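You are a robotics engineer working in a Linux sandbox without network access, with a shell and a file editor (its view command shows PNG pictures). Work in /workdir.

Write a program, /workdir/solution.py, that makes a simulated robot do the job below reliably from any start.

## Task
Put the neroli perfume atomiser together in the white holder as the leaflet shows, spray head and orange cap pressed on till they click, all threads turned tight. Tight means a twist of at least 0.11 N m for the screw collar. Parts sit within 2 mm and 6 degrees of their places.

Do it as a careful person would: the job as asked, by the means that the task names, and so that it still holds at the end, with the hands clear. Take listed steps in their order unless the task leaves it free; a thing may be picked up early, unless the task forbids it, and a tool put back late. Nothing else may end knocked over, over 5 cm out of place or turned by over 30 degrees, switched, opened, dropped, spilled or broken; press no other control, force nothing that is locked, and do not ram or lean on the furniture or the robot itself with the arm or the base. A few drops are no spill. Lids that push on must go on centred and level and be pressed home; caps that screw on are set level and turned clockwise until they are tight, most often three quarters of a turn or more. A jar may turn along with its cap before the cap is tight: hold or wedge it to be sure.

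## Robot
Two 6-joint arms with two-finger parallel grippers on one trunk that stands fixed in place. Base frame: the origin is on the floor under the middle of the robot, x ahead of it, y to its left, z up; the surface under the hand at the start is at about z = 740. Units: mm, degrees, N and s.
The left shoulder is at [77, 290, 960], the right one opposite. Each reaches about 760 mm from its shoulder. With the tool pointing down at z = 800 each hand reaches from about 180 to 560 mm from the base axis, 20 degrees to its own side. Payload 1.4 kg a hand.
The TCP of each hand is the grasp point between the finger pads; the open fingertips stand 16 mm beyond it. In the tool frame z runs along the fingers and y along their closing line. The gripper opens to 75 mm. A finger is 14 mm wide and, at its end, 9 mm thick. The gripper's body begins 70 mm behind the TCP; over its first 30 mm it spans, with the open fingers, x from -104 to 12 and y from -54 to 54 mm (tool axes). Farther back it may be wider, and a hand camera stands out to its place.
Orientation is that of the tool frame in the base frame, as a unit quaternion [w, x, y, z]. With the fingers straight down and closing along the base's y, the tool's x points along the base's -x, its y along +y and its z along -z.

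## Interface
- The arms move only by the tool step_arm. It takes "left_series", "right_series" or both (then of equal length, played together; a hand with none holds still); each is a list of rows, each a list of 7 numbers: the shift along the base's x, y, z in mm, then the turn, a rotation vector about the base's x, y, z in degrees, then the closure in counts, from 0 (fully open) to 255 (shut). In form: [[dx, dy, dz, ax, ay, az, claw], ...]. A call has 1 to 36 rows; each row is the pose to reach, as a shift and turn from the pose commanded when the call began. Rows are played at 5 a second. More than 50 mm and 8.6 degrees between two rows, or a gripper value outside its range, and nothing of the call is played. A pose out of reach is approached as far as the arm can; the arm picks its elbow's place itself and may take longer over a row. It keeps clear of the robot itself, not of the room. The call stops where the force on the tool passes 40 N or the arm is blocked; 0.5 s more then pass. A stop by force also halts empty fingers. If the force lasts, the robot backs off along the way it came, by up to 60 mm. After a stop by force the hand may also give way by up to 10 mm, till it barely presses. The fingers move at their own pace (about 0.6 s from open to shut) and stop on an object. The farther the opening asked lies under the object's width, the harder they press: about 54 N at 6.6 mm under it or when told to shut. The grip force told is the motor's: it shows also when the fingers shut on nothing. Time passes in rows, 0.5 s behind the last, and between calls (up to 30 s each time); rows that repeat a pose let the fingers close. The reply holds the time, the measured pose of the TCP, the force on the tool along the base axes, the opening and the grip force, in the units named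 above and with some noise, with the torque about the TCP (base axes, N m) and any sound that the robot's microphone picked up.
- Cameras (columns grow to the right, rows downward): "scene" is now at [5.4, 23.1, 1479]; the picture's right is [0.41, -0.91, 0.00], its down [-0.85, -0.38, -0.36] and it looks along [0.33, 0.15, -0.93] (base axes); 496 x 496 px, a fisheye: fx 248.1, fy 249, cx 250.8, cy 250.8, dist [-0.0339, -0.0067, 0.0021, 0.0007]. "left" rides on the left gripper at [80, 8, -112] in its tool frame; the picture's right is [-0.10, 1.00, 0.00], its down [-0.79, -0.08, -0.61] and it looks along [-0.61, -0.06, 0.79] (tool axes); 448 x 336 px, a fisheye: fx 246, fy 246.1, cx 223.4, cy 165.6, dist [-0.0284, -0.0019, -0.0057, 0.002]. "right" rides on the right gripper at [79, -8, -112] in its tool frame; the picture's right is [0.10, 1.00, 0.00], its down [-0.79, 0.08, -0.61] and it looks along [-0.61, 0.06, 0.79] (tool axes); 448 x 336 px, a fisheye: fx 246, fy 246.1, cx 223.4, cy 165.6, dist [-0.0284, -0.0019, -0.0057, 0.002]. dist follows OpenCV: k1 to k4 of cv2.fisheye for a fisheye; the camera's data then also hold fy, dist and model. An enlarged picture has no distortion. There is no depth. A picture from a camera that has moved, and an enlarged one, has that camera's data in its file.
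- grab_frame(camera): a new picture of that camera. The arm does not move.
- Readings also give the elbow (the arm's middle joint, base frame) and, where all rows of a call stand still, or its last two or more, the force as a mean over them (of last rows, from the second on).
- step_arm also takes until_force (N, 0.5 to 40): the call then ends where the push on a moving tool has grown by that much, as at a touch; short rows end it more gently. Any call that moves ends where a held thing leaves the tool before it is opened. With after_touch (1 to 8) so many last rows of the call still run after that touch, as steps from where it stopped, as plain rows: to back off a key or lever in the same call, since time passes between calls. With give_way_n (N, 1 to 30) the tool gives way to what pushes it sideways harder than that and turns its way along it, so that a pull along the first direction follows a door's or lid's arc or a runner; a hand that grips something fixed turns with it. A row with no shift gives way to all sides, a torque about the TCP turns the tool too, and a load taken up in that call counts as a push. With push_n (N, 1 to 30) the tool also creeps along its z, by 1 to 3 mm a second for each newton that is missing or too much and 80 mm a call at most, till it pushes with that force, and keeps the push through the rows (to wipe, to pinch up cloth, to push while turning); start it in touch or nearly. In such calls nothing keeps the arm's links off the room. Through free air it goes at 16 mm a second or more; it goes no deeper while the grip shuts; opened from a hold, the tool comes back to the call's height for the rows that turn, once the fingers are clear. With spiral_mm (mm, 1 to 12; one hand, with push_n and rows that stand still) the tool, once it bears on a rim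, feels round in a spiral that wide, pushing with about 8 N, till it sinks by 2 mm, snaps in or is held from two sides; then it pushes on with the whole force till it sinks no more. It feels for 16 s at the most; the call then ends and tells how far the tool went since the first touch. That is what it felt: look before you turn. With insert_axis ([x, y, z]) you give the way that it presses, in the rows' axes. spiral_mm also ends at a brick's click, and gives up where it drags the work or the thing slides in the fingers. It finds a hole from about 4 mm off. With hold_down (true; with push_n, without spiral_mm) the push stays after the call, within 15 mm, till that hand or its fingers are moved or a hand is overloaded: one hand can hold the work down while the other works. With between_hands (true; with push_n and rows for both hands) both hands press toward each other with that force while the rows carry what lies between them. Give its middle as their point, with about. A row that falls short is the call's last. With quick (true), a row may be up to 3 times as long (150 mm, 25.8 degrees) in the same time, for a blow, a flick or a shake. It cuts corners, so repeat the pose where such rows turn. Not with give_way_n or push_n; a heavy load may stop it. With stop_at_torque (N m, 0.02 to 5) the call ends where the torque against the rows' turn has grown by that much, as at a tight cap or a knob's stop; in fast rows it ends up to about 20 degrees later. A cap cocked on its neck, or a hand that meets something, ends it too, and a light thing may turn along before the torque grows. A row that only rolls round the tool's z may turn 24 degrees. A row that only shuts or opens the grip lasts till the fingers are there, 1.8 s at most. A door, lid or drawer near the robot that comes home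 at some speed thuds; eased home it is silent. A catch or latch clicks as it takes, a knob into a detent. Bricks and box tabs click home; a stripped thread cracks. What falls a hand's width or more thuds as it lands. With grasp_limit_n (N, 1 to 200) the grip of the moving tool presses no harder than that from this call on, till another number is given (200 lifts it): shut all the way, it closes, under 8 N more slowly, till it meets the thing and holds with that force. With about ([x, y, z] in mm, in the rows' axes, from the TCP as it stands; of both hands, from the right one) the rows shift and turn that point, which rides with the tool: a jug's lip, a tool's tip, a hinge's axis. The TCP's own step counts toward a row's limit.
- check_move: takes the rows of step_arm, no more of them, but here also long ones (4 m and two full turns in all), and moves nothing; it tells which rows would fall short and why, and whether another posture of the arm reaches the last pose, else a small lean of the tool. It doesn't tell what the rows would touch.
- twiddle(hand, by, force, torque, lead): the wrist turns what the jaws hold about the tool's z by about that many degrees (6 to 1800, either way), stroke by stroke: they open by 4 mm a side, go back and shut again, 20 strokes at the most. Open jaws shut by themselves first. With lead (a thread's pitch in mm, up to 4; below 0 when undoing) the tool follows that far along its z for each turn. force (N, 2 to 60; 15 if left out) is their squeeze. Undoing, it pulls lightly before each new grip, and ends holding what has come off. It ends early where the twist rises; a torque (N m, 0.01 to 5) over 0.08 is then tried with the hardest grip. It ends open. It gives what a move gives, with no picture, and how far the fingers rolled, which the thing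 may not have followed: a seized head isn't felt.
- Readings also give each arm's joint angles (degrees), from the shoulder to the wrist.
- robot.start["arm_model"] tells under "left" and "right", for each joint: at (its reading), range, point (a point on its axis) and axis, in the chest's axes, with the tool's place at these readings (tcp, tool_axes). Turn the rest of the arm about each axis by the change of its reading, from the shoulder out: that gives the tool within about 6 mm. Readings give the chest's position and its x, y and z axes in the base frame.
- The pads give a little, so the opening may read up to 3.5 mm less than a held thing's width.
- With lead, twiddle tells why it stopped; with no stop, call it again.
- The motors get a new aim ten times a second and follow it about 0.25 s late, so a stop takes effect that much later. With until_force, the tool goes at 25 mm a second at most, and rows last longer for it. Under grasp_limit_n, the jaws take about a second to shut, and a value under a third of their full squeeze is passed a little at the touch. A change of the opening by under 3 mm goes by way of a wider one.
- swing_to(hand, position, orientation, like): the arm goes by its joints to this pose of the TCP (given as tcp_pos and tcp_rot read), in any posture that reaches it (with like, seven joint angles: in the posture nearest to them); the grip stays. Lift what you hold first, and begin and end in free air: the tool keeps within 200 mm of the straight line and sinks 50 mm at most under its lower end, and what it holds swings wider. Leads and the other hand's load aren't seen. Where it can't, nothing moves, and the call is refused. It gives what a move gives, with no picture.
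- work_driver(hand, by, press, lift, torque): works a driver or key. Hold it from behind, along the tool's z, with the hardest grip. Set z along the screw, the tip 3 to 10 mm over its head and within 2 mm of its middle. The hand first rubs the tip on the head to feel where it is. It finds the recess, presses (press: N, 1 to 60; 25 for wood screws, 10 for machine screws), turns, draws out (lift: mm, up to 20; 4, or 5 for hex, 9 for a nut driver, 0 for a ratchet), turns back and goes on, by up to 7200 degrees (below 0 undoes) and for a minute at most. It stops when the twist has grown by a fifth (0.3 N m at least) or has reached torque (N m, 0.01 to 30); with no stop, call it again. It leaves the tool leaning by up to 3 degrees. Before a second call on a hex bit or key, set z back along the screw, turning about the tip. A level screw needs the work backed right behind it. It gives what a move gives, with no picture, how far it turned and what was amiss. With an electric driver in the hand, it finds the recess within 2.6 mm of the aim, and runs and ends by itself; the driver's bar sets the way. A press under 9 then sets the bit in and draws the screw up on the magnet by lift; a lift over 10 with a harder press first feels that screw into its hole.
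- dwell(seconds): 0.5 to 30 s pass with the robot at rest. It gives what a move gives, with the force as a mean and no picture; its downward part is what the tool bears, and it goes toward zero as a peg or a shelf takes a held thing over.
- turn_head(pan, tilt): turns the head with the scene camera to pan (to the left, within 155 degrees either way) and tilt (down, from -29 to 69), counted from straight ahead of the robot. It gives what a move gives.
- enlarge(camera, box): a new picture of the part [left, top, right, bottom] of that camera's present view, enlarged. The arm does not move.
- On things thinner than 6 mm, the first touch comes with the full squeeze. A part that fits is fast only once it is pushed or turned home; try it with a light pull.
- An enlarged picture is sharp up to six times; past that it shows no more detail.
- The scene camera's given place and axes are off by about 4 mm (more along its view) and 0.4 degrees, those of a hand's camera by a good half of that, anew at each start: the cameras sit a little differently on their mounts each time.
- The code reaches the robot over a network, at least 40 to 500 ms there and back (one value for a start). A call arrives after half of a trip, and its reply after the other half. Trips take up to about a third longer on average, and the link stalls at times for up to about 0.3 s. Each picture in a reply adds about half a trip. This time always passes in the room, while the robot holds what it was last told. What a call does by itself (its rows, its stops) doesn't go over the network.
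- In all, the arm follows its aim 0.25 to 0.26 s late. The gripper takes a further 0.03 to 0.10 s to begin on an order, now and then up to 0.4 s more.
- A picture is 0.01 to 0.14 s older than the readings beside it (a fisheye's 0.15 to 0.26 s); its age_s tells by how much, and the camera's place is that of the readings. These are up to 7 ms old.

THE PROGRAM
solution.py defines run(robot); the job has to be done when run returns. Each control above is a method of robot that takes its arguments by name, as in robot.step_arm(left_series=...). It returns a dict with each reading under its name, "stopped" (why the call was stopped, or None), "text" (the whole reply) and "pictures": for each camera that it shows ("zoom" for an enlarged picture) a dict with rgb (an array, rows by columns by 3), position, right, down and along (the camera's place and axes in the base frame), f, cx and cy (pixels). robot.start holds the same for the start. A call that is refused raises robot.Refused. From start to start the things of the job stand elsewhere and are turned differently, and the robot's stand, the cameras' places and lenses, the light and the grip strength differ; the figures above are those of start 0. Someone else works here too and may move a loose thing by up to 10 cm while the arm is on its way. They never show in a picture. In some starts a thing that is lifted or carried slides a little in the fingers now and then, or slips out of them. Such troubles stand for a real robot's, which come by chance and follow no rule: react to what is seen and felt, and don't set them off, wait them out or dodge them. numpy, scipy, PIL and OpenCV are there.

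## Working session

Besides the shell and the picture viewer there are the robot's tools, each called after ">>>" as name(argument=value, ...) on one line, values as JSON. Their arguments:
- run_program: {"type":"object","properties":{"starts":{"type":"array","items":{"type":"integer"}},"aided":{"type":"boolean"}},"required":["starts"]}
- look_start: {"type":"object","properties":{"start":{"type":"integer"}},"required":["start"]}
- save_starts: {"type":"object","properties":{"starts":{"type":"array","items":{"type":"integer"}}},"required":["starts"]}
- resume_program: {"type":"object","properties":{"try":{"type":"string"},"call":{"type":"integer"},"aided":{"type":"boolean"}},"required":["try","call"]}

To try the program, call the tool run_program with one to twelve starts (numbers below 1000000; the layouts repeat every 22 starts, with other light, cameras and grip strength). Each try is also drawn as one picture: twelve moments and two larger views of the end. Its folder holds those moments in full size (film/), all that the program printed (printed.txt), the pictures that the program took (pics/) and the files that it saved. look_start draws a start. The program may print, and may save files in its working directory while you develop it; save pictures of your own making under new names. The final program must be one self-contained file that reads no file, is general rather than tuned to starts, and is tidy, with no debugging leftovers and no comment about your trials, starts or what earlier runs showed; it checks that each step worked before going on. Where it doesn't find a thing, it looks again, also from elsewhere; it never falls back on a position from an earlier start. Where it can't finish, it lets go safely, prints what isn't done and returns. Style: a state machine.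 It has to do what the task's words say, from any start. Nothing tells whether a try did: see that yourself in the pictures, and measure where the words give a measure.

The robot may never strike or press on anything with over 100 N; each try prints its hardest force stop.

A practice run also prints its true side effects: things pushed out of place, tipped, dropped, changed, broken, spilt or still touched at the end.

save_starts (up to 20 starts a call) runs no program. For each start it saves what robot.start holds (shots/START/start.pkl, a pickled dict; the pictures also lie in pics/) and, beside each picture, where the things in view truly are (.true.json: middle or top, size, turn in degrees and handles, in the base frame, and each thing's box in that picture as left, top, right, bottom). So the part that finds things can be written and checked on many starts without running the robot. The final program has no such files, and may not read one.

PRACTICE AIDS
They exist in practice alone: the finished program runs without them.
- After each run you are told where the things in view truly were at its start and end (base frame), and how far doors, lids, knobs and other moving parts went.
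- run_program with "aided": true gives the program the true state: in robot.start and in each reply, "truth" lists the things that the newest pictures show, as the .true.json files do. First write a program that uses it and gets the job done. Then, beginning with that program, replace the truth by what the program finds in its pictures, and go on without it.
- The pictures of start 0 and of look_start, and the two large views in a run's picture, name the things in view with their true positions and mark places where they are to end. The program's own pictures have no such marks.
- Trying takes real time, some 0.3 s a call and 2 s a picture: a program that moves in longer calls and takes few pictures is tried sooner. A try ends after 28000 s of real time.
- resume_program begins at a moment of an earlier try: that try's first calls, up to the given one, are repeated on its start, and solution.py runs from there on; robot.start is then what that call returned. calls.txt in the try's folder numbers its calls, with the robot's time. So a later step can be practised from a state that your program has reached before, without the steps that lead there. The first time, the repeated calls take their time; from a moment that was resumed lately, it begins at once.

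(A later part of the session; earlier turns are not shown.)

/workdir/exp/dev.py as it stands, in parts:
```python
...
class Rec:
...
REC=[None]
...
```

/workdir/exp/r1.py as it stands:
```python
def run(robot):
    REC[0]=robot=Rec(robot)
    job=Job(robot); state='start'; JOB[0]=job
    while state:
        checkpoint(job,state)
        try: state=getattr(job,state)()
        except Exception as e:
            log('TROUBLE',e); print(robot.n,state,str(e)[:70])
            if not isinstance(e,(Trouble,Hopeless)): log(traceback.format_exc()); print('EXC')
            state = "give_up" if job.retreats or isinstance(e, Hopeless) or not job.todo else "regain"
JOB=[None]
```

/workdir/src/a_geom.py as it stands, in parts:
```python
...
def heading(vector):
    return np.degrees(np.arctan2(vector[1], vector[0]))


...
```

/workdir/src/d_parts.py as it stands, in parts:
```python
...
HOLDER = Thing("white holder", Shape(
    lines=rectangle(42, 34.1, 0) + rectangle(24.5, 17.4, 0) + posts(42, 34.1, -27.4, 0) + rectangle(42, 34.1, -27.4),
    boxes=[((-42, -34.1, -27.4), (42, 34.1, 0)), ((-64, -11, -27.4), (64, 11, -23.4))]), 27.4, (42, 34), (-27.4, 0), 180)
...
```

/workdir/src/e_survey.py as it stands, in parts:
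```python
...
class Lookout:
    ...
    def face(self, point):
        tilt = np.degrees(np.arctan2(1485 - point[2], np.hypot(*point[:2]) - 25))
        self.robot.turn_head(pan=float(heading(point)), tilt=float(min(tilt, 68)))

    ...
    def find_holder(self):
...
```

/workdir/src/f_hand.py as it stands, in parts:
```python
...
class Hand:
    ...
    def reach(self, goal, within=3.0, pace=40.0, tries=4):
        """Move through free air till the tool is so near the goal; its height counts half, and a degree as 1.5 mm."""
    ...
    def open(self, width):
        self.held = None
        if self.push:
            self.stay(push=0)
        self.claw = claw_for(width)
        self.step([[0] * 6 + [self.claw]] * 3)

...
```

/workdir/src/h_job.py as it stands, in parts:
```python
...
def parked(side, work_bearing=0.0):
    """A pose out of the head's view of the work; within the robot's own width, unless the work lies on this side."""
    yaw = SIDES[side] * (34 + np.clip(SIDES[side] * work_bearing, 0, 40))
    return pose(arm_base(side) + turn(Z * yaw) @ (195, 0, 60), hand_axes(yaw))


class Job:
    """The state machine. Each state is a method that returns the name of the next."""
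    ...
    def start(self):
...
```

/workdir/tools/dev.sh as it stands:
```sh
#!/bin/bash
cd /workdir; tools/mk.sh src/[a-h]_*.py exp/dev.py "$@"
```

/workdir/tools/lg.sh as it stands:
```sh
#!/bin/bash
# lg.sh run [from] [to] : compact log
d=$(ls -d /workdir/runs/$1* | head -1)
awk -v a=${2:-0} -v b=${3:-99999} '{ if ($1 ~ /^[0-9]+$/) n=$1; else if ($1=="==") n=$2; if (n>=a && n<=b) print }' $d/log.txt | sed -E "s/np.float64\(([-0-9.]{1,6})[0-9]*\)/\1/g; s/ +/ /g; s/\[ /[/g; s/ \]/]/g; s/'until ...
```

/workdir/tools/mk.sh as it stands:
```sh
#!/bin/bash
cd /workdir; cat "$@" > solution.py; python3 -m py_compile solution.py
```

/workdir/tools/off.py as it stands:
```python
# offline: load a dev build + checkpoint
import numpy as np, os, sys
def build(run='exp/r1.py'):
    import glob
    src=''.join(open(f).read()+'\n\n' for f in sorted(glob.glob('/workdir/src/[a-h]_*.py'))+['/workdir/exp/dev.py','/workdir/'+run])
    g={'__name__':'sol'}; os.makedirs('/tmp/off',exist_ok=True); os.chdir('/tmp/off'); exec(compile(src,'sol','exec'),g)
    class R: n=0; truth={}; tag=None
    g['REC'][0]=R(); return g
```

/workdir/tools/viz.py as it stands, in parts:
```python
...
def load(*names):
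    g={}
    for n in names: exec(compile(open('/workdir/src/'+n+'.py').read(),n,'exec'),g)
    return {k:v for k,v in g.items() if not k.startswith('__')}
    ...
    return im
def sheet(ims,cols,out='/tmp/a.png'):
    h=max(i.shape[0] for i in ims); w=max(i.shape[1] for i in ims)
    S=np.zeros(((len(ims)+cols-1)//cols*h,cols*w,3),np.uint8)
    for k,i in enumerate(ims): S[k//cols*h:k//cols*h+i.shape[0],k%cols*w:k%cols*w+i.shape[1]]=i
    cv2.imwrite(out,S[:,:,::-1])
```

View /workdir/runs/020_start47/film.png

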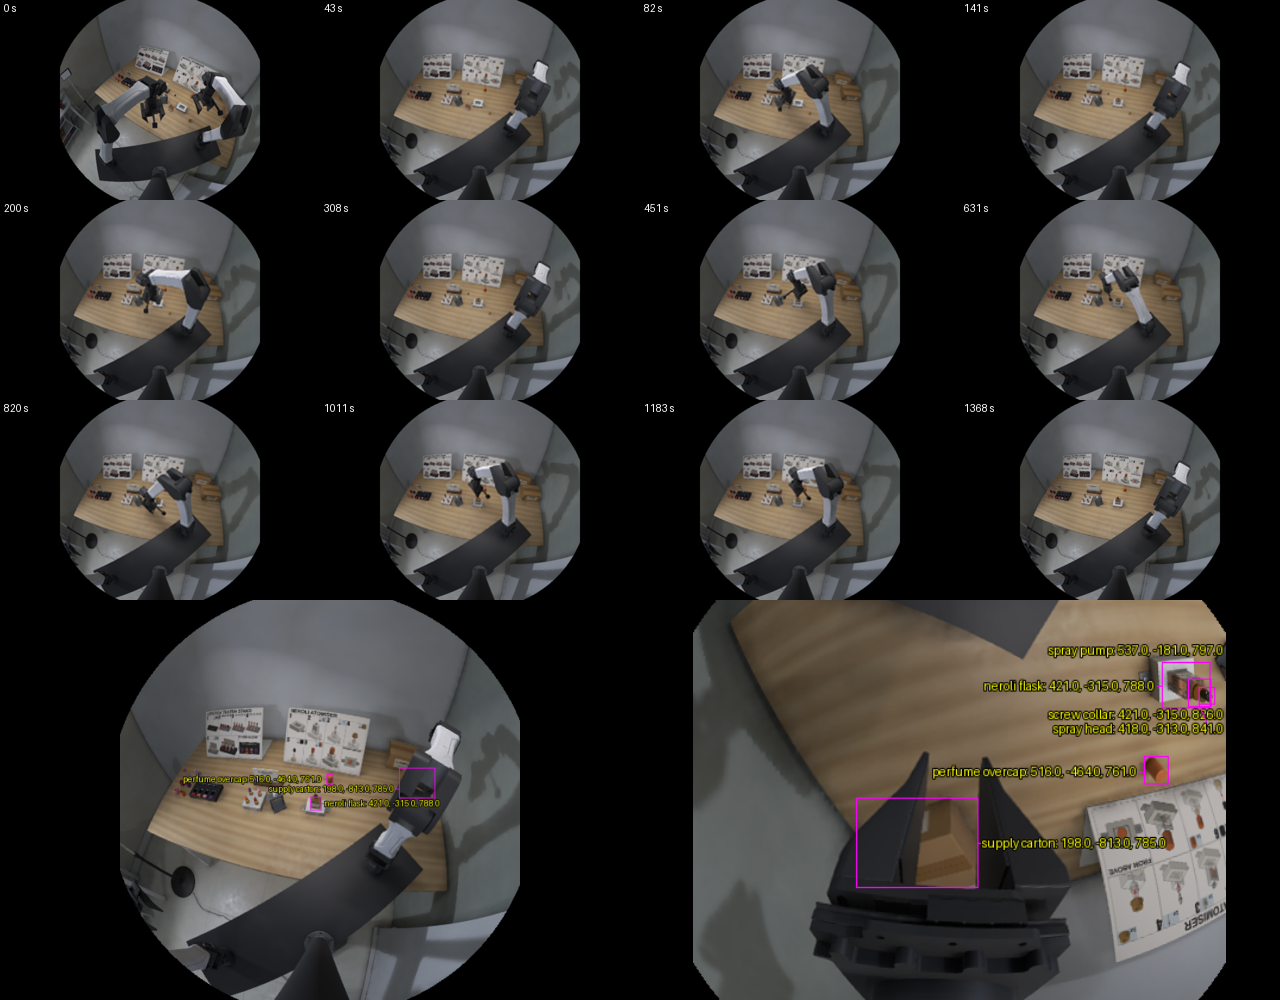

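```bash
cd /workdir; for r in 006 014 015 016 017 020; do echo $r pics $(ls runs/${r}_*/pics/*.png 2>/dev/null | wc -l) locs $(ls runs/${r}_*/locs.pkl 2>/dev/null | wc -l) fits $(ls runs/${r}_*/fits.pkl 2>/dev/null| wc -l) ck $(ls runs/${r}_*/ck_* 2>/dev/null| wc -l) $(du -shc runs/${r}_* | tail -1); done; ls runs/020_*/fits.pkl; ls runs/020_*/ck_000*; for s in 56 53 51; do tools/lg.sh 020_start$s 100 330 | grep -E "locate pump|^==.*(survey|search|verify|regain)|placed|TROUBLE|fit pump|DROP|at grasp|limit" | cut -c1-150 | awk '/DROP/{f=1} f' | head -24; echo; done
```

```text
006 pics 0 locs 0 fits 0 ck 0 7.6M total
014 pics 0 locs 0 fits 2 ck 53 726M total
015 pics 0 locs 0 fits 2 ck 57 797M total
016 pics 0 locs 0 fits 0 ck 55 793M total
017 pics 0 locs 0 fits 0 ck 56 792M total
020 pics 0 locs 0 fits 2 ck 46 704M total
runs/020_start51/fits.pkl
runs/020_start53/fits.pkl
runs/020_start56/ck_000_start.pk
DROP pump grasp [555. 161.8 845.8]
TROUBLE the pump slipped in the fingers
== 168 regain pump t=499
== 171 survey pump t=505
 182 locate pump stand at [482. 22.] -> (array([468. , 21.7]), 0) 0.54 ([556.0, 160.0, 781.0], -93.0, 0)
 182 locate pump at [468. 21.7] -> (array([469.6, 21.2]), 0) 0.53 ([555.0, 160.0, 797.0], -92.0, 0)
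 182 locate pump at [468.1 21.4] -> (array([521.7, 3.7]), 0) 0.12 ([555.0, 160.0, 797.0], -92.0, 0)
 183 locate pump stand at [512. 58.] -> (array([497. , 60.4]), 92) 0.26 ([556.0, 160.0, 781.0], -93.0, 0)
 183 locate pump at [497.2 56.3] -> (array([451.7, -12.]), -89) 0.11 ([555.0, 160.0, 797.0], -92.0, 0)
 184 locate pump stand at [452. 364.] -> (array([447.6, 351.3]), 0) 0.31 ([556.0, 160.0, 781.0], -93.0, 0)
 184 locate pump at [454.9 366.5] -> (array([418.9, 347.4]), -101) 0.21 ([555.0, 160.0, 797.0], -92.0, 0)
 185 locate pump stand at [476. -34.] -> (array([468.6, -32.3]), 0) 0.32 ([556.0, 160.0, 781.0], -93.0, 0)
 185 locate pump at [479.1 -34.3] -> (array([442.6, 33.]), 75) 0.15 ([555.0, 160.0, 797.0], -92.0, 0)
 188 fit pump s=0.65 n=101 d=[-1.5 12.5 0.5 0.4 1. 0.] sig=[8.3 8.2 3.2 4. 4. 8.] f=597 dist=205
 191 fit pump s=0.60 n=151 d=[0.8 0.7 0.1 -0. 0.1 0.] sig=[2.8 2.8 1.6 0.5 0.5 2.1] f=717 dist=170
at grasp [0.1 0. 0.7 -0. -0.2 0.1]
 197 l 3x[0. 0. 0. 0. 0. 0. 255.] {'grasp_limit_n': 30} -> [461. 37.1 845.9] F[-0.3 0.5 1.4] T[-0.03, 0.0, -0.01] w0.2 g0.0
 198 l 3x[0. 0. 0. 0. 0. 0. 255.] {'grasp_limit_n': 30} -> [461. 37.1 845.9] F[-1.6 0.5 1.5] T[-0.01, -0.01, -0.01] w0.2 g0.1
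 199 l 3x[0. 0. 0. 0. 0. 0. 255.] {'grasp_limit_n': 30} -> [461. 37.1 845.9] F[-0.2 0.3 0.7] T[0.0, 0.0, -0.01] w0.2 g0.1
 200 l 3x[0. 0. 0. 0. 0. 0. 255.] {'grasp_limit_n': 30} -> [461. 37.1 845.9] F[-1.1 0.6 0.3] T[0.0, -0.01, 0.0] w0.2 g0.0
TROUBLE the fingers didn't close on the pump
== 200 regain pump t=629
== 204 verify pump t=638
 206 fit pump s=0.51 n=73 d=[-0.1 0.9 -12.6 -0.6 -0.1 0.] sig=[0.7 0.6 3.1 0.7 0.8 0.7] f=779 dist=187

DROP pump grasp [499.4 -186. 874.3]
TROUBLE the pump slipped in the fingers
== 109 regain pump t=362
== 112 survey pump t=368
 123 locate pump stand at [424. -316.] -> (array([408.5, -312.7]), 135) 0.38 ([507.0, -187.0, 781.0], -132.0, 0)
 123 locate pump at [411.5 -307.8] -> (array([435.1, -268.8]), 150) 0.18 ([508.0, -187.0, 797.0], -128.0, 0)
 124 locate pump stand at [464. -314.] -> (array([455.3, -323.5]), 43) 0.09 ([507.0, -187.0, 781.0], -132.0, 0)
 124 locate pump at [450.3 -305.8] -> (array([363.5, -324.4]), 40) 0.15 ([508.0, -187.0, 797.0], -128.0, 0)
 125 locate pump stand at [554. -204.] -> (array([539.7, -196.]), 49) 0.34 ([507.0, -187.0, 781.0], -132.0, 0)
 125 locate pump at [557.7 -205.1] -> (array([569.7, -217.6]), -49) 0.23 ([508.0, -187.0, 797.0], -128.0, 0)
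 126 locate pump stand at [368. -350.] -> (array([371.6, -352.2]), 56) 0.24 ([507.0, -187.0, 781.0], -132.0, 0)
 126 locate pump at [370.4 -352.1] -> (array([402.3, -297.9]), 46) 0.23 ([508.0, -187.0, 797.0], -128.0, 0)
== 126 search pump t=440
 132 locate pump stand at [692. -74.] -> (array([677.3, -98.3]), 138) 0.37 ([507.0, -187.0, 781.0], -132.0, 0)
 132 locate pump at [700.1 -66.2] -> (array([661. , -87.3]), 41) 0.04 ([508.0, -187.0, 797.0], -128.0, 0)
 133 locate pump stand at [456. -196.] -> (array([471. , -191.7]), 138) 0.32 ([507.0, -187.0, 781.0], -132.0, 0)
 133 locate pump at [459.6 -190.5] -> (array([454.9, -192.]), -179) 0.07 ([508.0, -187.0, 797.0], -128.0, 0)
 134 locate pump stand at [424. -260.] -> (array([432.5, -261.4]), 50) 0.58 ([507.0, -187.0, 781.0], -132.0, 0)
 134 locate pump at [432.5 -261.4] -> (array([430.5, -263.6]), 0) 0.27 ([508.0, -187.0, 797.0], -128.0, 0)
 134 locate pump at [410.6 -279.2] -> (array([444.8, -301.3]), -131) 0.10 ([508.0, -187.0, 797.0], -128.0, 0)
 135 locate pump stand at [624. -20.] -> (array([615.3, -39.6]), 50) 0.23 ([507.0, -187.0, 781.0], -132.0, 0)
 135 locate pump at [630.8 -11.2] -> (array([614.6, -66.7]), -131) 0.11 ([508.0, -187.0, 797.0], -128.0, 0)
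 140 locate pump stand at [422. -318.] -> (array([407. , -318.1]), 125) 0.37 ([507.0, -187.0, 781.0], -132.0, 0)
 140 locate pump at [409.6 -309.7] -> (array([393.8, -348.9]), 140) 0.19 ([508.0, -187.0, 797.0], -128.0, 0)

DROP pump grasp [551.7 -220.1 851.4]
TROUBLE the pump slipped in the fingers
== 113 regain pump t=350
== 116 survey pump t=355
 127 locate pump stand at [434. -318.] -> (array([429.1, -302.8]), 45) 0.42 ([547.0, -223.0, 781.0], -142.0, 0)
 127 locate pump at [421.3 -309.7] -> (array([406.5, -348.2]), 140) 0.18 ([547.0, -223.0, 797.0], -143.0, 0)
 128 locate pump stand at [480. -312.] -> (array([472.1, -321.4]), 41) 0.08 ([547.0, -223.0, 781.0], -142.0, 0)
 128 locate pump at [465.9 -303.9] -> (array([379.4, -323.3]), 22) 0.15 ([547.0, -223.0, 797.0], -143.0, 0)
 129 locate pump stand at [382. -350.] -> (array([383.1, -349.5]), 56) 0.22 ([547.0, -223.0, 781.0], -142.0, 0)
 129 locate pump at [384.5 -352.1] -> (array([419.2, -363.7]), 149) 0.18 ([547.0, -223.0, 797.0], -143.0, 0)
 130 locate pump stand at [656. -50.] -> (array([659.1, -62.]), 45) 0.25 ([547.0, -223.0, 781.0], -142.0, 0)
 130 locate pump at [660.3 -50.] -> (array([575.1, -82.6]), -132) 0.18 ([547.0, -223.0, 797.0], -143.0, 0)
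== 130 search pump t=428
 136 locate pump stand at [636. -18.] -> (array([614.3, -29.9]), 140) 0.27 ([547.0, -223.0, 781.0], -142.0, 0)
 136 locate pump at [642.8 -9.] -> (array([637.5, -14.]), -140) 0.05 ([547.0, -223.0, 797.0], -143.0, 0)
 137 locate pump stand at [702. -76.] -> (array([704. , -81.6]), 135) 0.33 ([547.0, -223.0, 781.0], -142.0, 0)
 137 locate pump at [710. -68.1] -> (array([677. , -92.5]), -130) 0.22 ([547.0, -223.0, 797.0], -143.0, 0)
 138 locate pump stand at [752. 2.] -> (array([763.2, 8.9]), 170) 0.26 ([547.0, -223.0, 781.0], -142.0, 0)
 138 locate pump at [761. 11.4] -> (array([745.2, 75.4]), 122) 0.05 ([547.0, -223.0, 797.0], -143.0, 0)
 139 locate pump stand at [436. -256.] -> (array([427.2, -248.9]), 67) 0.12 ([547.0, -223.0, 781.0], -142.0, 0)
 139 locate pump at [422.7 -275.9] -> (array([466. , -287.8]), -131) 0.07 ([547.0, -223.0, 797.0], -143.0, 0)
 144 locate pump stand at [432. -320.] -> (array([429.1, -302.8]), 45) 0.42 ([547.0, -223.0, 781.0], -142.0, 0)
 144 locate pump at [419.3 -311.6] -> (array([407. , -348.4]), 140) 0.18 ([547.0, -223.0, 797.0], -143.0, 0)
 145 locate pump stand at [382. -350.] -> (array([382.7, -349.]), 54) 0.20 ([547.0, -223.0, 781.0], -142.0, 0)
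```

```bash
cd /workdir
rm -f runs/01[4-7]_*/ov_* runs/01[4-7]_*/fits.pkl
cat > exp/r4.py <<'E'
def run(robot):
    REC[0]=robot=Rec(robot); D={'lens':{k:v for k,v in robot.start['pictures']['scene'].items() if k!='rgb'}}
    def keep(name,box):
        r=robot.enlarge(camera='scene',box=[int(v) for v in box]); p=dict(r['pictures']['zoom']); p['box']=box
        p['rgb']=cv2.imencode('.png',np.asarray(p['rgb']).astype(np.uint8))[1]; D.setdefault(name,[]).append(p)
    job=Job(robot); L=job.lookout
    for hand in job.hands: hand.reach(parked(hand.side),within=25)
    holder=L.find_holder(); D['holder']=holder
    if holder is None: print('NO HOLDER'); return
    for hand in job.hands: hand.reach(parked(hand.side,heading(holder[:3,3])),within=25)
    L.face(holder[:3,3]); c=L.lens.centre
    for r in(-58,58):
        for d in(-58,58): keep('wide',np.r_[c+(r,d)-62,c+(r,d)+62])
    for r in(-78,0,78):
        for d in(-78,0,78): keep('tiles',np.r_[c+(r,d)-42,c+(r,d)+42])
    D['truth']=robot.truth; D['hands']={h.side:h.reading for h in job.hands}
    pickle.dump(D,open('survey.pk','wb'))
E
tools/dev.sh exp/r4.py
```

```text
(no output)
```

>>> run_program(starts=[47,50,34,44,46,54,57,58,59,60,61,63], aided=true)

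```text
start 47: the program ran to its end; ended at 25 s after 26 calls; force stops 0; side effects: none; picture: runs/021_start47/film.png
truly, at the start (base frame, mm): neroli flask middle [424.0, -215.0, 780.0], turned -147.0 degrees; screw collar middle [286.0, -346.0, 748.0], turned -56.0 degrees; spray head middle [573.0, -306.0, 747.0], turned -136.0 degrees; perfume overcap middle [516.0, -464.0, 761.0], turned 152.0 degrees; pump holder middle [537.0, -181.0, 781.0], turned -96.0 degrees; red lipstick refill middle [588.0, -99.0, 779.0], turned -135.0 degrees; orange lipstick refill middle [622.0, -65.0, 779.0], turned -135.0 degrees; pink lipstick refill middle [622.0, -133.0, 779.0], turned -135.0 degrees; refill holder middle [622.0, -99.0, 754.0], turned -135.0 degrees; purple lipstick refill middle [656.0, -99.0, 779.0], turned -135.0 degrees
truly, at the end (base frame, mm): neroli flask middle [424.0, -215.0, 780.0], turned -147.0 degrees; spray pump middle [537.0, -181.0, 797.0], turned -96.0 degrees; screw collar middle [286.0, -346.0, 748.0], turned -56.0 degrees; spray head middle [573.0, -306.0, 747.0], turned -136.0 degrees; perfume overcap middle [516.0, -464.0, 761.0], turned 152.0 degrees; supply carton middle [198.0, -813.0, 785.0], turned -131.0 degrees

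start 50: the program ran to its end; ended at 23 s after 27 calls; force stops 0; side effects: none; picture: runs/021_start50/film.png
truly, at the start (base frame, mm): neroli flask middle [454.0, -268.0, 780.0], turned -126.0 degrees; spray pump middle [572.0, -272.0, 797.0], turned -146.0 degrees; screw collar middle [417.0, -222.0, 748.0], turned -5.0 degrees; spray head middle [319.0, -222.0, 747.0], turned 121.0 degrees; perfume overcap middle [306.0, -455.0, 761.0], turned 60.0 degrees; red lipstick refill middle [624.0, -134.0, 779.0], turned -135.0 degrees; pump holder middle [572.0, -272.0, 781.0], turned -146.0 degrees; orange lipstick refill middle [658.0, -100.0, 779.0], turned -135.0 degrees; refill holder middle [658.0, -134.0, 754.0], turned -135.0 degrees; pink lipstick refill middle [658.0, -168.0, 779.0], turned -135.0 degrees
truly, at the end (base frame, mm): neroli flask middle [454.0, -268.0, 780.0], turned -126.0 degrees; spray pump middle [572.0, -272.0, 797.0], turned -146.0 degrees; screw collar middle [417.0, -222.0, 748.0], turned -5.0 degrees; spray head middle [319.0, -222.0, 747.0], turned 121.0 degrees; perfume overcap middle [306.0, -455.0, 761.0], turned 60.0 degrees

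start 34: the program ran to its end; ended at 16 s after 24 calls; force stops 0; side effects: none; picture: runs/021_start34/film.png
truly, at the start (base frame, mm): neroli flask middle [613.0, -7.0, 780.0], turned 94.0 degrees; spray pump middle [556.0, 160.0, 797.0], turned -93.0 degrees; screw collar middle [454.0, -183.0, 748.0], turned 135.0 degrees; spray head middle [540.0, 39.0, 747.0], turned -53.0 degrees; perfume overcap middle [547.0, 91.0, 761.0], turned -71.0 degrees; orange lipstick refill middle [436.0, 344.0, 779.0], turned -90.0 degrees; red lipstick refill middle [436.0, 296.0, 779.0], turned -90.0 degrees; purple lipstick refill middle [484.0, 344.0, 779.0], turned -90.0 degrees; refill holder middle [460.0, 320.0, 754.0], turned -90.0 degrees; pink lipstick refill middle [484.0, 296.0, 779.0], turned -90.0 degrees; black tester stand middle [470.0, 640.0, 753.0], turned -90.0 degrees; cream header sign middle [580.0, 290.0, 795.0], turned -90.0 degrees; pump holder middle [556.0, 160.0, 781.0], turned -93.0 degrees; slotted sign holder middle [580.0, 290.0, 749.0], turned -90.0 degrees
truly, at the end (base frame, mm): neroli flask middle [613.0, -7.0, 780.0], turned 94.0 degrees; spray pump middle [556.0, 160.0, 797.0], turned -93.0 degrees; screw collar middle [454.0, -183.0, 748.0], turned 135.0 degrees; spray head middle [540.0, 39.0, 747.0], turned -53.0 degrees; perfume overcap middle [547.0, 91.0, 761.0], turned -71.0 degrees; orange lipstick refill middle [436.0, 344.0, 779.0], turned -90.0 degrees; refill holder middle [460.0, 320.0, 754.0], turned -90.0 degrees; black tester stand middle [470.0, 640.0, 753.0], turned -90.0 degrees; cream header sign middle [580.0, 290.0, 795.0], turned -90.0 degrees

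start 44: the program ran to its end; ended at 14 s after 24 calls; force stops 0; side effects: none; picture: runs/021_start44/film.png
truly, at the start (base frame, mm): neroli flask middle [563.0, 60.0, 780.0], turned 51.0 degrees; spray pump middle [434.0, 204.0, 797.0], turned -115.0 degrees; screw collar middle [414.0, 69.0, 748.0], turned -117.0 degrees; spray head middle [453.0, -268.0, 747.0], turned -108.0 degrees; perfume overcap middle [522.0, -202.0, 761.0], turned -14.0 degrees; pump holder middle [434.0, 204.0, 781.0], turned -115.0 degrees; red lipstick refill middle [436.0, 296.0, 779.0], turned -90.0 degrees; pink lipstick refill middle [484.0, 296.0, 779.0], turned -90.0 degrees; orange lipstick refill middle [436.0, 344.0, 779.0], turned -90.0 degrees; refill holder middle [460.0, 320.0, 754.0], turned -90.0 degrees; purple lipstick refill middle [484.0, 344.0, 779.0], turned -90.0 degrees; cream header sign middle [580.0, 290.0, 795.0], turned -90.0 degrees; slotted sign holder middle [580.0, 290.0, 749.0], turned -90.0 degrees
truly, at the end (base frame, mm): neroli flask middle [563.0, 60.0, 780.0], turned 51.0 degrees; spray pump middle [434.0, 204.0, 797.0], turned -115.0 degrees; screw collar middle [414.0, 69.0, 748.0], turned -117.0 degrees; spray head middle [453.0, -268.0, 747.0], turned -108.0 degrees; perfume overcap middle [522.0, -202.0, 761.0], turned -14.0 degrees; orange lipstick refill middle [436.0, 344.0, 779.0], turned -90.0 degrees; red lipstick refill middle [436.0, 296.0, 779.0], turned -90.0 degrees; purple lipstick refill middle [484.0, 344.0, 779.0], turned -90.0 degrees; refill holder middle [460.0, 320.0, 754.0], turned -90.0 degrees; pink lipstick refill middle [484.0, 296.0, 779.0], turned -90.0 degrees; pump holder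 middle [434.0, 204.0, 781.0], turned -115.0 degrees; black tester stand middle [470.0, 640.0, 753.0], turned -90.0 degrees; cream header sign middle [580.0, 290.0, 795.0], turned -90.0 degrees

start 46: the program ran to its end; ended at 22 s after 25 calls; force stops 0; side effects: none; picture: runs/021_start46/film.png
truly, at the start (base frame, mm): neroli flask middle [508.0, -250.0, 780.0], turned 170.0 degrees; spray pump middle [604.0, -110.0, 797.0], turned -77.0 degrees; screw collar middle [691.0, -45.0, 748.0], turned -154.0 degrees; spray head middle [429.0, -113.0, 747.0], turned 67.0 degrees; perfume overcap middle [393.0, -193.0, 761.0], turned -158.0 degrees; red lipstick refill middle [486.0, 146.0, 779.0], turned -90.0 degrees; orange lipstick refill middle [486.0, 194.0, 779.0], turned -90.0 degrees; pink lipstick refill middle [534.0, 146.0, 779.0], turned -90.0 degrees; refill holder middle [510.0, 170.0, 754.0], turned -90.0 degrees; pump holder middle [604.0, -110.0, 781.0], turned -77.0 degrees; purple lipstick refill middle [534.0, 194.0, 779.0], turned -90.0 degrees; cream header sign middle [630.0, 140.0, 795.0], turned -90.0 degrees; slotted sign holder middle [630.0, 140.0, 749.0], turned -90.0 degrees
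truly, at the end (base frame, mm): neroli flask middle [508.0, -250.0, 780.0], turned 170.0 degrees; spray pump middle [604.0, -110.0, 797.0], turned -77.0 degrees; screw collar middle [691.0, -45.0, 748.0], turned -154.0 degrees; spray head middle [429.0, -113.0, 747.0], turned 67.0 degrees; perfume overcap middle [393.0, -193.0, 761.0], turned -158.0 degrees; black tester stand middle [520.0, 490.0, 753.0], turned -90.0 degrees; orange lipstick refill middle [486.0, 194.0, 779.0], turned -90.0 degrees; red lipstick refill middle [486.0, 146.0, 779.0], turned -90.0 degrees

start 54: the program ran to its end; ended at 25 s after 25 calls; force stops 0; side effects: none; picture: runs/021_start54/film.png
truly, at the start (base frame, mm): neroli flask middle [389.0, -157.0, 780.0], turned 65.0 degrees; screw collar middle [442.0, -362.0, 748.0], turned -27.0 degrees; spray head middle [358.0, -240.0, 747.0], turned 53.0 degrees; perfume overcap middle [340.0, -556.0, 761.0], turned 86.0 degrees; pump holder middle [507.0, -256.0, 781.0], turned -170.0 degrees; leaflet middle [590.0, -582.0, 873.0], turned -149.0 degrees; red lipstick refill middle [588.0, -99.0, 779.0], turned -135.0 degrees; orange lipstick refill middle [622.0, -65.0, 779.0], turned -135.0 degrees; pink lipstick refill middle [622.0, -133.0, 779.0], turned -135.0 degrees; refill holder middle [622.0, -99.0, 754.0], turned -135.0 degrees; purple lipstick refill middle [656.0, -99.0, 779.0], turned -135.0 degrees
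truly, at the end (base frame, mm): neroli flask middle [389.0, -157.0, 780.0], turned 65.0 degrees; spray pump middle [507.0, -256.0, 797.0], turned -170.0 degrees; screw collar middle [442.0, -362.0, 748.0], turned -27.0 degrees; spray head middle [358.0, -240.0, 747.0], turned 53.0 degrees; perfume overcap middle [340.0, -556.0, 761.0], turned 86.0 degrees; supply carton middle [198.0, -813.0, 785.0], turned -131.0 degrees

start 57: the program ran to its end; ended at 27 s after 25 calls; force stops 0; side effects: none; picture: runs/021_start57/film.png
truly, at the start (base frame, mm): neroli flask middle [323.0, -377.0, 780.0], turned 78.0 degrees; spray pump middle [572.0, -376.0, 797.0], turned -120.0 degrees; screw collar middle [483.0, -105.0, 748.0], turned 105.0 degrees; spray head middle [408.0, -234.0, 747.0], turned 54.0 degrees; perfume overcap middle [506.0, -499.0, 761.0], turned 157.0 degrees; pump holder middle [572.0, -376.0, 781.0], turned -120.0 degrees; supply carton middle [269.0, -813.0, 785.0], turned -131.0 degrees
truly, at the end (base frame, mm): neroli flask middle [323.0, -377.0, 780.0], turned 78.0 degrees; spray pump middle [572.0, -376.0, 797.0], turned -120.0 degrees; screw collar middle [483.0, -105.0, 748.0], turned 105.0 degrees; spray head middle [408.0, -234.0, 747.0], turned 54.0 degrees; perfume overcap middle [506.0, -499.0, 761.0], turned 157.0 degrees; supply carton middle [269.0, -813.0, 785.0], turned -131.0 degrees

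start 58: the program ran to its end; ended at 19 s after 27 calls; force stops 0; side effects: none; picture: runs/021_start58/film.png
truly, at the start (base frame, mm): neroli flask middle [471.0, -157.0, 780.0], turned 43.0 degrees; spray pump middle [527.0, -194.0, 797.0], turned -131.0 degrees; screw collar middle [404.0, -412.0, 748.0], turned 46.0 degrees; spray head middle [496.0, -317.0, 747.0], turned 75.0 degrees; perfume overcap middle [551.0, -290.0, 761.0], turned 103.0 degrees; pump holder middle [527.0, -194.0, 781.0], turned -131.0 degrees; leaflet middle [667.0, -452.0, 873.0], turned -134.0 degrees
truly, at the end (base frame, mm): neroli flask middle [471.0, -157.0, 780.0], turned 43.0 degrees; spray pump middle [527.0, -194.0, 797.0], turned -131.0 degrees; screw collar middle [404.0, -412.0, 748.0], turned 46.0 degrees; spray head middle [496.0, -317.0, 747.0], turned 75.0 degrees; perfume overcap middle [551.0, -290.0, 761.0], turned 103.0 degrees; supply carton middle [233.0, -778.0, 785.0], turned -131.0 degrees

start 59: the program ran to its end; ended at 23 s after 26 calls; force stops 0; side effects: none; picture: runs/021_start59/film.png
truly, at the start (base frame, mm): neroli flask middle [570.0, 7.0, 780.0], turned 35.0 degrees; spray pump middle [513.0, 84.0, 797.0], turned -98.0 degrees; screw collar middle [449.0, -155.0, 748.0], turned -73.0 degrees; spray head middle [546.0, -220.0, 747.0], turned 30.0 degrees; perfume overcap middle [605.0, -64.0, 761.0], turned -16.0 degrees; orange lipstick refill middle [436.0, 294.0, 779.0], turned -90.0 degrees; red lipstick refill middle [436.0, 246.0, 779.0], turned -90.0 degrees; purple lipstick refill middle [484.0, 294.0, 779.0], turned -90.0 degrees; refill holder middle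 [460.0, 270.0, 754.0], turned -90.0 degrees; black tester stand middle [470.0, 590.0, 753.0], turned -90.0 degrees; pink lipstick refill middle [484.0, 246.0, 779.0], turned -90.0 degrees; cream header sign middle [580.0, 240.0, 795.0], turned -90.0 degrees; slotted sign holder middle [580.0, 240.0, 749.0], turned -90.0 degrees
truly, at the end (base frame, mm): neroli flask middle [570.0, 7.0, 780.0], turned 35.0 degrees; spray pump middle [513.0, 84.0, 797.0], turned -98.0 degrees; screw collar middle [449.0, -155.0, 748.0], turned -73.0 degrees; spray head middle [546.0, -220.0, 747.0], turned 30.0 degrees; perfume overcap middle [605.0, -64.0, 761.0], turned -16.0 degrees; orange lipstick refill middle [436.0, 294.0, 779.0], turned -90.0 degrees; red lipstick refill middle [436.0, 246.0, 779.0], turned -90.0 degrees; refill holder middle [460.0, 270.0, 754.0], turned -90.0 degrees; black tester stand middle [470.0, 590.0, 753.0], turned -90.0 degrees

start 60: the program ran to its end; ended at 33 s after 26 calls; force stops 0; side effects: none; picture: runs/021_start60/film.png
truly, at the start (base frame, mm): neroli flask middle [425.0, -421.0, 780.0], turned 61.0 degrees; screw collar middle [279.0, -409.0, 748.0], turned -52.0 degrees; spray head middle [459.0, -369.0, 747.0], turned 54.0 degrees; perfume overcap middle [411.0, -333.0, 761.0], turned -172.0 degrees; supply carton middle [163.0, -778.0, 785.0], turned -131.0 degrees; pump holder middle [477.0, -225.0, 781.0], turned -148.0 degrees; red lipstick refill middle [553.0, -64.0, 779.0], turned -135.0 degrees; orange lipstick refill middle [587.0, -30.0, 779.0], turned -135.0 degrees; pink lipstick refill middle [587.0, -98.0, 779.0], turned -135.0 degrees; refill holder middle [587.0, -64.0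, 754.0], turned -135.0 degrees; purple lipstick refill middle [621.0, -64.0, 779.0], turned -135.0 degrees; supply carton middle [354.0, -856.0, 795.0], turned -141.0 degrees; cream header sign middle [651.0, -170.0, 795.0], turned -135.0 degrees
truly, at the end (base frame, mm): neroli flask middle [425.0, -421.0, 780.0], turned 61.0 degrees; spray pump middle [477.0, -225.0, 797.0], turned -148.0 degrees; screw collar middle [279.0, -409.0, 748.0], turned -52.0 degrees; spray head middle [459.0, -369.0, 747.0], turned 54.0 degrees; perfume overcap middle [411.0, -333.0, 761.0], turned -172.0 degrees; supply carton middle [163.0, -778.0, 785.0], turned -131.0 degrees

start 61: the program ran to its end; ended at 17 s after 24 calls; force stops 0; side effects: none; picture: runs/021_start61/film.png
truly, at the start (base frame, mm): neroli flask middle [484.0, -99.0, 780.0], turned -37.0 degrees; spray pump middle [541.0, 171.0, 797.0], turned -69.0 degrees; screw collar middle [472.0, 58.0, 748.0], turned 37.0 degrees; spray head middle [574.0, 242.0, 747.0], turned 109.0 degrees; perfume overcap middle [590.0, -52.0, 761.0], turned -128.0 degrees; red lipstick refill middle [486.0, 296.0, 779.0], turned -90.0 degrees; orange lipstick refill middle [486.0, 344.0, 779.0], turned -90.0 degrees; pump holder middle [541.0, 171.0, 781.0], turned -69.0 degrees; pink lipstick refill middle [534.0, 296.0, 779.0], turned -90.0 degrees; refill holder middle [510.0, 320.0, 754.0], turned -90.0 degrees; purple lipstick refill middle [534.0, 344.0, 779.0], turned -90.0 degrees; cream header sign middle [630.0, 290.0, 795.0], turned -90.0 degrees; slotted sign holder middle [630.0, 290.0, 749.0], turned -90.0 degrees
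truly, at the end (base frame, mm): neroli flask middle [484.0, -99.0, 780.0], turned -37.0 degrees; spray pump middle [541.0, 171.0, 797.0], turned -69.0 degrees; screw collar middle [472.0, 58.0, 748.0], turned 37.0 degrees; spray head middle [574.0, 242.0, 747.0], turned 109.0 degrees; perfume overcap middle [590.0, -52.0, 761.0], turned -128.0 degrees; orange lipstick refill middle [486.0, 344.0, 779.0], turned -90.0 degrees; red lipstick refill middle [486.0, 296.0, 779.0], turned -90.0 degrees; refill holder middle [510.0, 320.0, 754.0], turned -90.0 degrees; pink lipstick refill middle [534.0, 296.0, 779.0], turned -90.0 degrees

start 63: the program ran to its end; ended at 25 s after 28 calls; force stops 0; side effects: none; picture: runs/021_start63/film.png
truly, at the start (base frame, mm): neroli flask middle [401.0, -182.0, 780.0], turned 12.0 degrees; spray pump middle [592.0, -372.0, 797.0], turned -152.0 degrees; screw collar middle [389.0, -512.0, 748.0], turned 1.0 degrees; perfume overcap middle [400.0, -422.0, 761.0], turned -59.0 degrees; pump holder middle [592.0, -372.0, 781.0], turned -152.0 degrees; red lipstick refill middle [659.0, -99.0, 779.0], turned -135.0 degrees
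truly, at the end (base frame, mm): neroli flask middle [401.0, -182.0, 780.0], turned 12.0 degrees; spray pump middle [592.0, -372.0, 797.0], turned -152.0 degrees; screw collar middle [389.0, -512.0, 748.0], turned 1.0 degrees; spray head middle [734.0, -307.0, 747.0], turned -177.0 degrees; perfume overcap middle [400.0, -422.0, 761.0], turned -59.0 degrees; supply carton middle [269.0, -813.0, 785.0], turned -131.0 degrees
```

```bash
cd /workdir; mkdir -p data; for d in runs/021_*; do cp $d/survey.pk data/s${d##*start}.pk; done
cat > tools/mock.py <<'E'
# offline head camera from recorded tiles
import pickle, numpy as np, cv2, glob
NAMES={'FLASK':'neroli flask','PUMP':'spray pump','COLLAR':'screw collar','HEAD':'spray head','CAP':'perfume overcap','STAND':'pump holder'}
def K(p): return np.array([[p['f'],0,p['cx']],[0,p.get('fy',p['f']),p['cy']],[0,0,1]])
def Rm(p): return np.array([p['right'],p['down'],p['along']],float)
def starts(): return sorted(int(f.split('/s')[-1][:-3]) for f in glob.glob('/workdir/data/s*.pk'))
class Mock:
    def __init__(s,g,n,gain=1):
        s.g=g; s.D=D=pickle.load(open(f'/workdir/data/s{n}.pk','rb')); s.holder=D['holder']; s.truth=D['truth']
        for k in('wide','tiles'):
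            for p in D[k]: p['rgb']=np.clip(cv2.imdecode(p['rgb'],1)*np.array(gain),0,255).astype(np.uint8)
        s.lens=g['Picture']({**D['lens'],'rgb':np.zeros((496,496,3))}); s.lens.pose=g['Picture'](D['wide'][0]).pose
        class H:
            def __init__(h,side,r): h.side,h.reading=side,r
        s.hands=[H(*i) for i in D['hands'].items()]; s.count=0
    def true(s,k):
        t=s.truth[NAMES[k]]; g=s.g; return g['upright']((*t['centre'][:2],740+g[k].foot),t['yaw'])
    def close_up(s,point):
        s.count+=1
        g=s.g; ref=s.D['tiles'][4]; c=g['carry'](g['inverse'](s.lens.pose),point); xy=c[:2]/c[2]
        f=ref['f']/(1+xy@xy)**.85; out={**ref,'f':f,'fy':f,'cx':248-f*xy[0],'cy':248-f*xy[1]}; im=np.zeros((496,496,3),np.uint8)
        for p in s.D['wide']+s.D['tiles']:
            H=K(out)@Rm(out)@Rm(p).T@np.linalg.inv(K(p))
            m=cv2.warpPerspective(np.pad(np.ones((490,490),np.uint8),3),H,(496,496),flags=cv2.INTER_NEAREST)>0
            if m.any(): im[m]=cv2.warpPerspective(p['rgb'],H,(496,496),flags=cv2.INTER_CUBIC)[m]
        return g['Picture']({**out,'rgb':im})
    def overview(s,k='wide'): return s.g['Survey']([s.g['Picture'](p) for p in s.D[k]])
E
cat > /tmp/t4.py <<'E'
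import off,cv2,numpy as np; from mock import *
g=off.build(); ims=[]
for n in starts():
    m=Mock(g,n); pl=m.true('STAND'); P=m.close_up(pl[:3,3]+(0,0,45)); im=cv2.resize(P.rgb[148:348,148:348].astype(np.uint8),(400,400),interpolation=cv2.INTER_CUBIC)
    cv2.putText(im,str(n),(3,16),0,.6,(255,255,0),2); ims.append(im)
cv2.imwrite('/tmp/a.png',np.vstack([np.hstack(ims[i:i+4]) for i in range(0,12,4)])[:,:,::-1])
E
tools/py /tmp/t4.py
```

```text
Traceback (most recent call last):
  File "/tmp/t4.py", line 4, in <module>
    m=Mock(g,n); pl=m.true('STAND'); P=m.close_up(pl[:3,3]+(0,0,45)); im=cv2.resize(P.rgb[148:348,148:348].astype(np.uint8),(400,400),interpolation=cv2.INTER_CUBIC)
                    ~~~~~~^^^^^^^^^
  File "/workdir/tools/mock.py", line 17, in true
    t=s.truth[NAMES[k]]; g=s.g; return g['upright']((*t['centre'][:2],740+g[k].foot),t['yaw'])
      ~~~~~~~^^^^^^^^^^
KeyError: 'pump holder'
```

View /tmp/a.png

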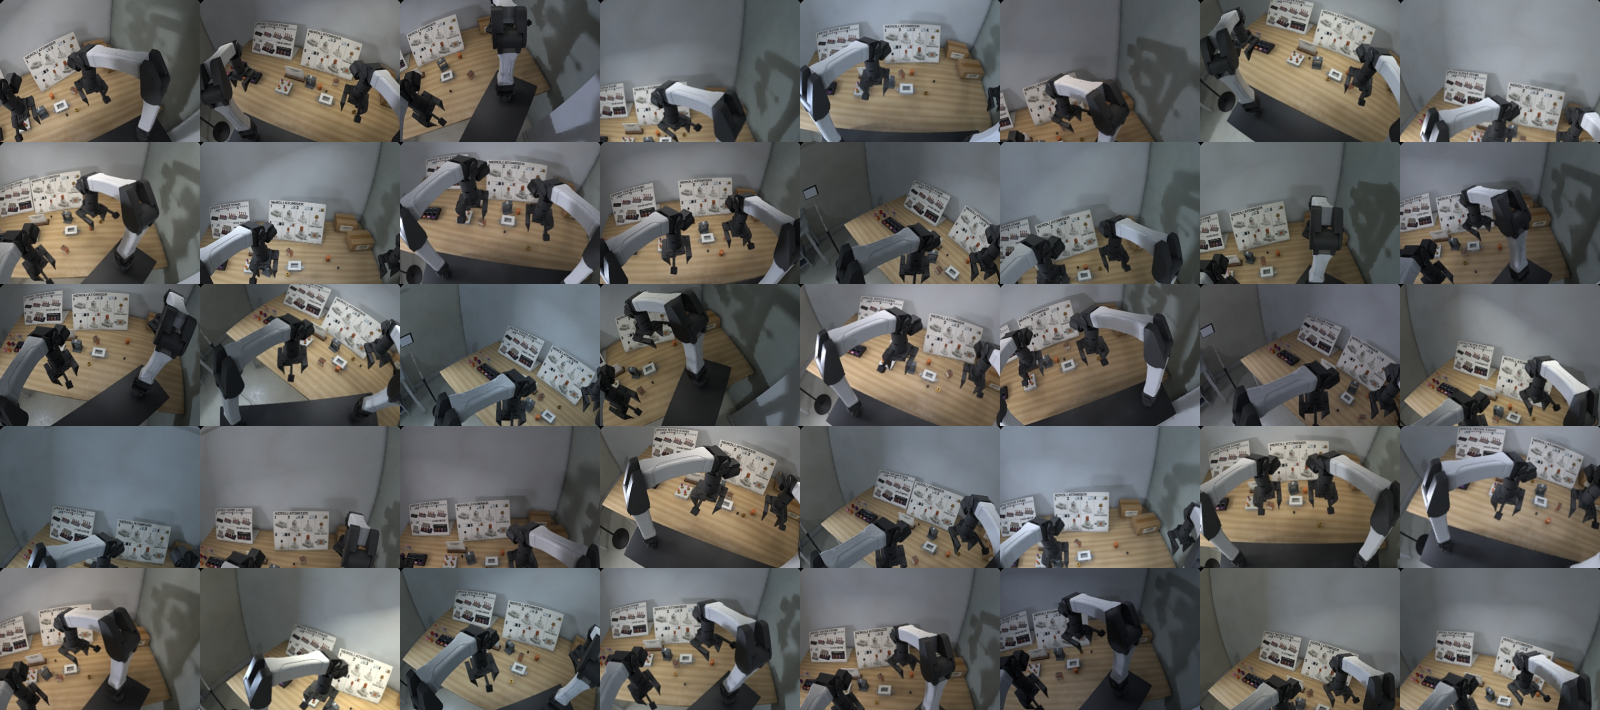

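```bash
cd /workdir; cat > /tmp/t5.py <<'E'
import glob,json,pickle,re
T={}
for f in glob.glob('/workdir/shots/*/pics/*.true.json'):
    n=int(f.split('/')[3]); j=json.load(open(f)); j=j if isinstance(j,list) else j.get('things',j)
    for t in j: T.setdefault(n%22,{})[t['name']]=t
for f in glob.glob('/workdir/data/s*.pk'):
    n=int(f.split('/s')[-1][:-3])
    for k,t in pickle.load(open(f,'rb'))['truth'].items(): T[n%22].setdefault(k,t)
for l in sorted(T):
    if 'pump holder' not in T[l]: T[l]['pump holder']=T[l]['spray pump']
    if 'spray pump' not in T[l]: T[l]['spray pump']=T[l]['pump holder']
    print(l,[k for k in('neroli flask','screw collar','spray head','perfume overcap') if k not in T[l]],end=' ')
pickle.dump(T,open('/workdir/data/truth.pkl','wb'))
E
tools/py /tmp/t5.py; sed -i "s#s.truth=D\['truth'\]#s.truth=pickle.load(open('/workdir/data/truth.pkl','rb'))[n%22]#" tools/mock.py; tools/py /tmp/t4.py
```

```text
0 [] 1 [] 2 [] 3 [] 4 [] 5 [] 6 [] 7 [] 8 [] 9 [] 10 [] 11 [] 12 [] 13 [] 14 [] 15 [] 16 [] 17 [] 18 [] 19 [] 
```

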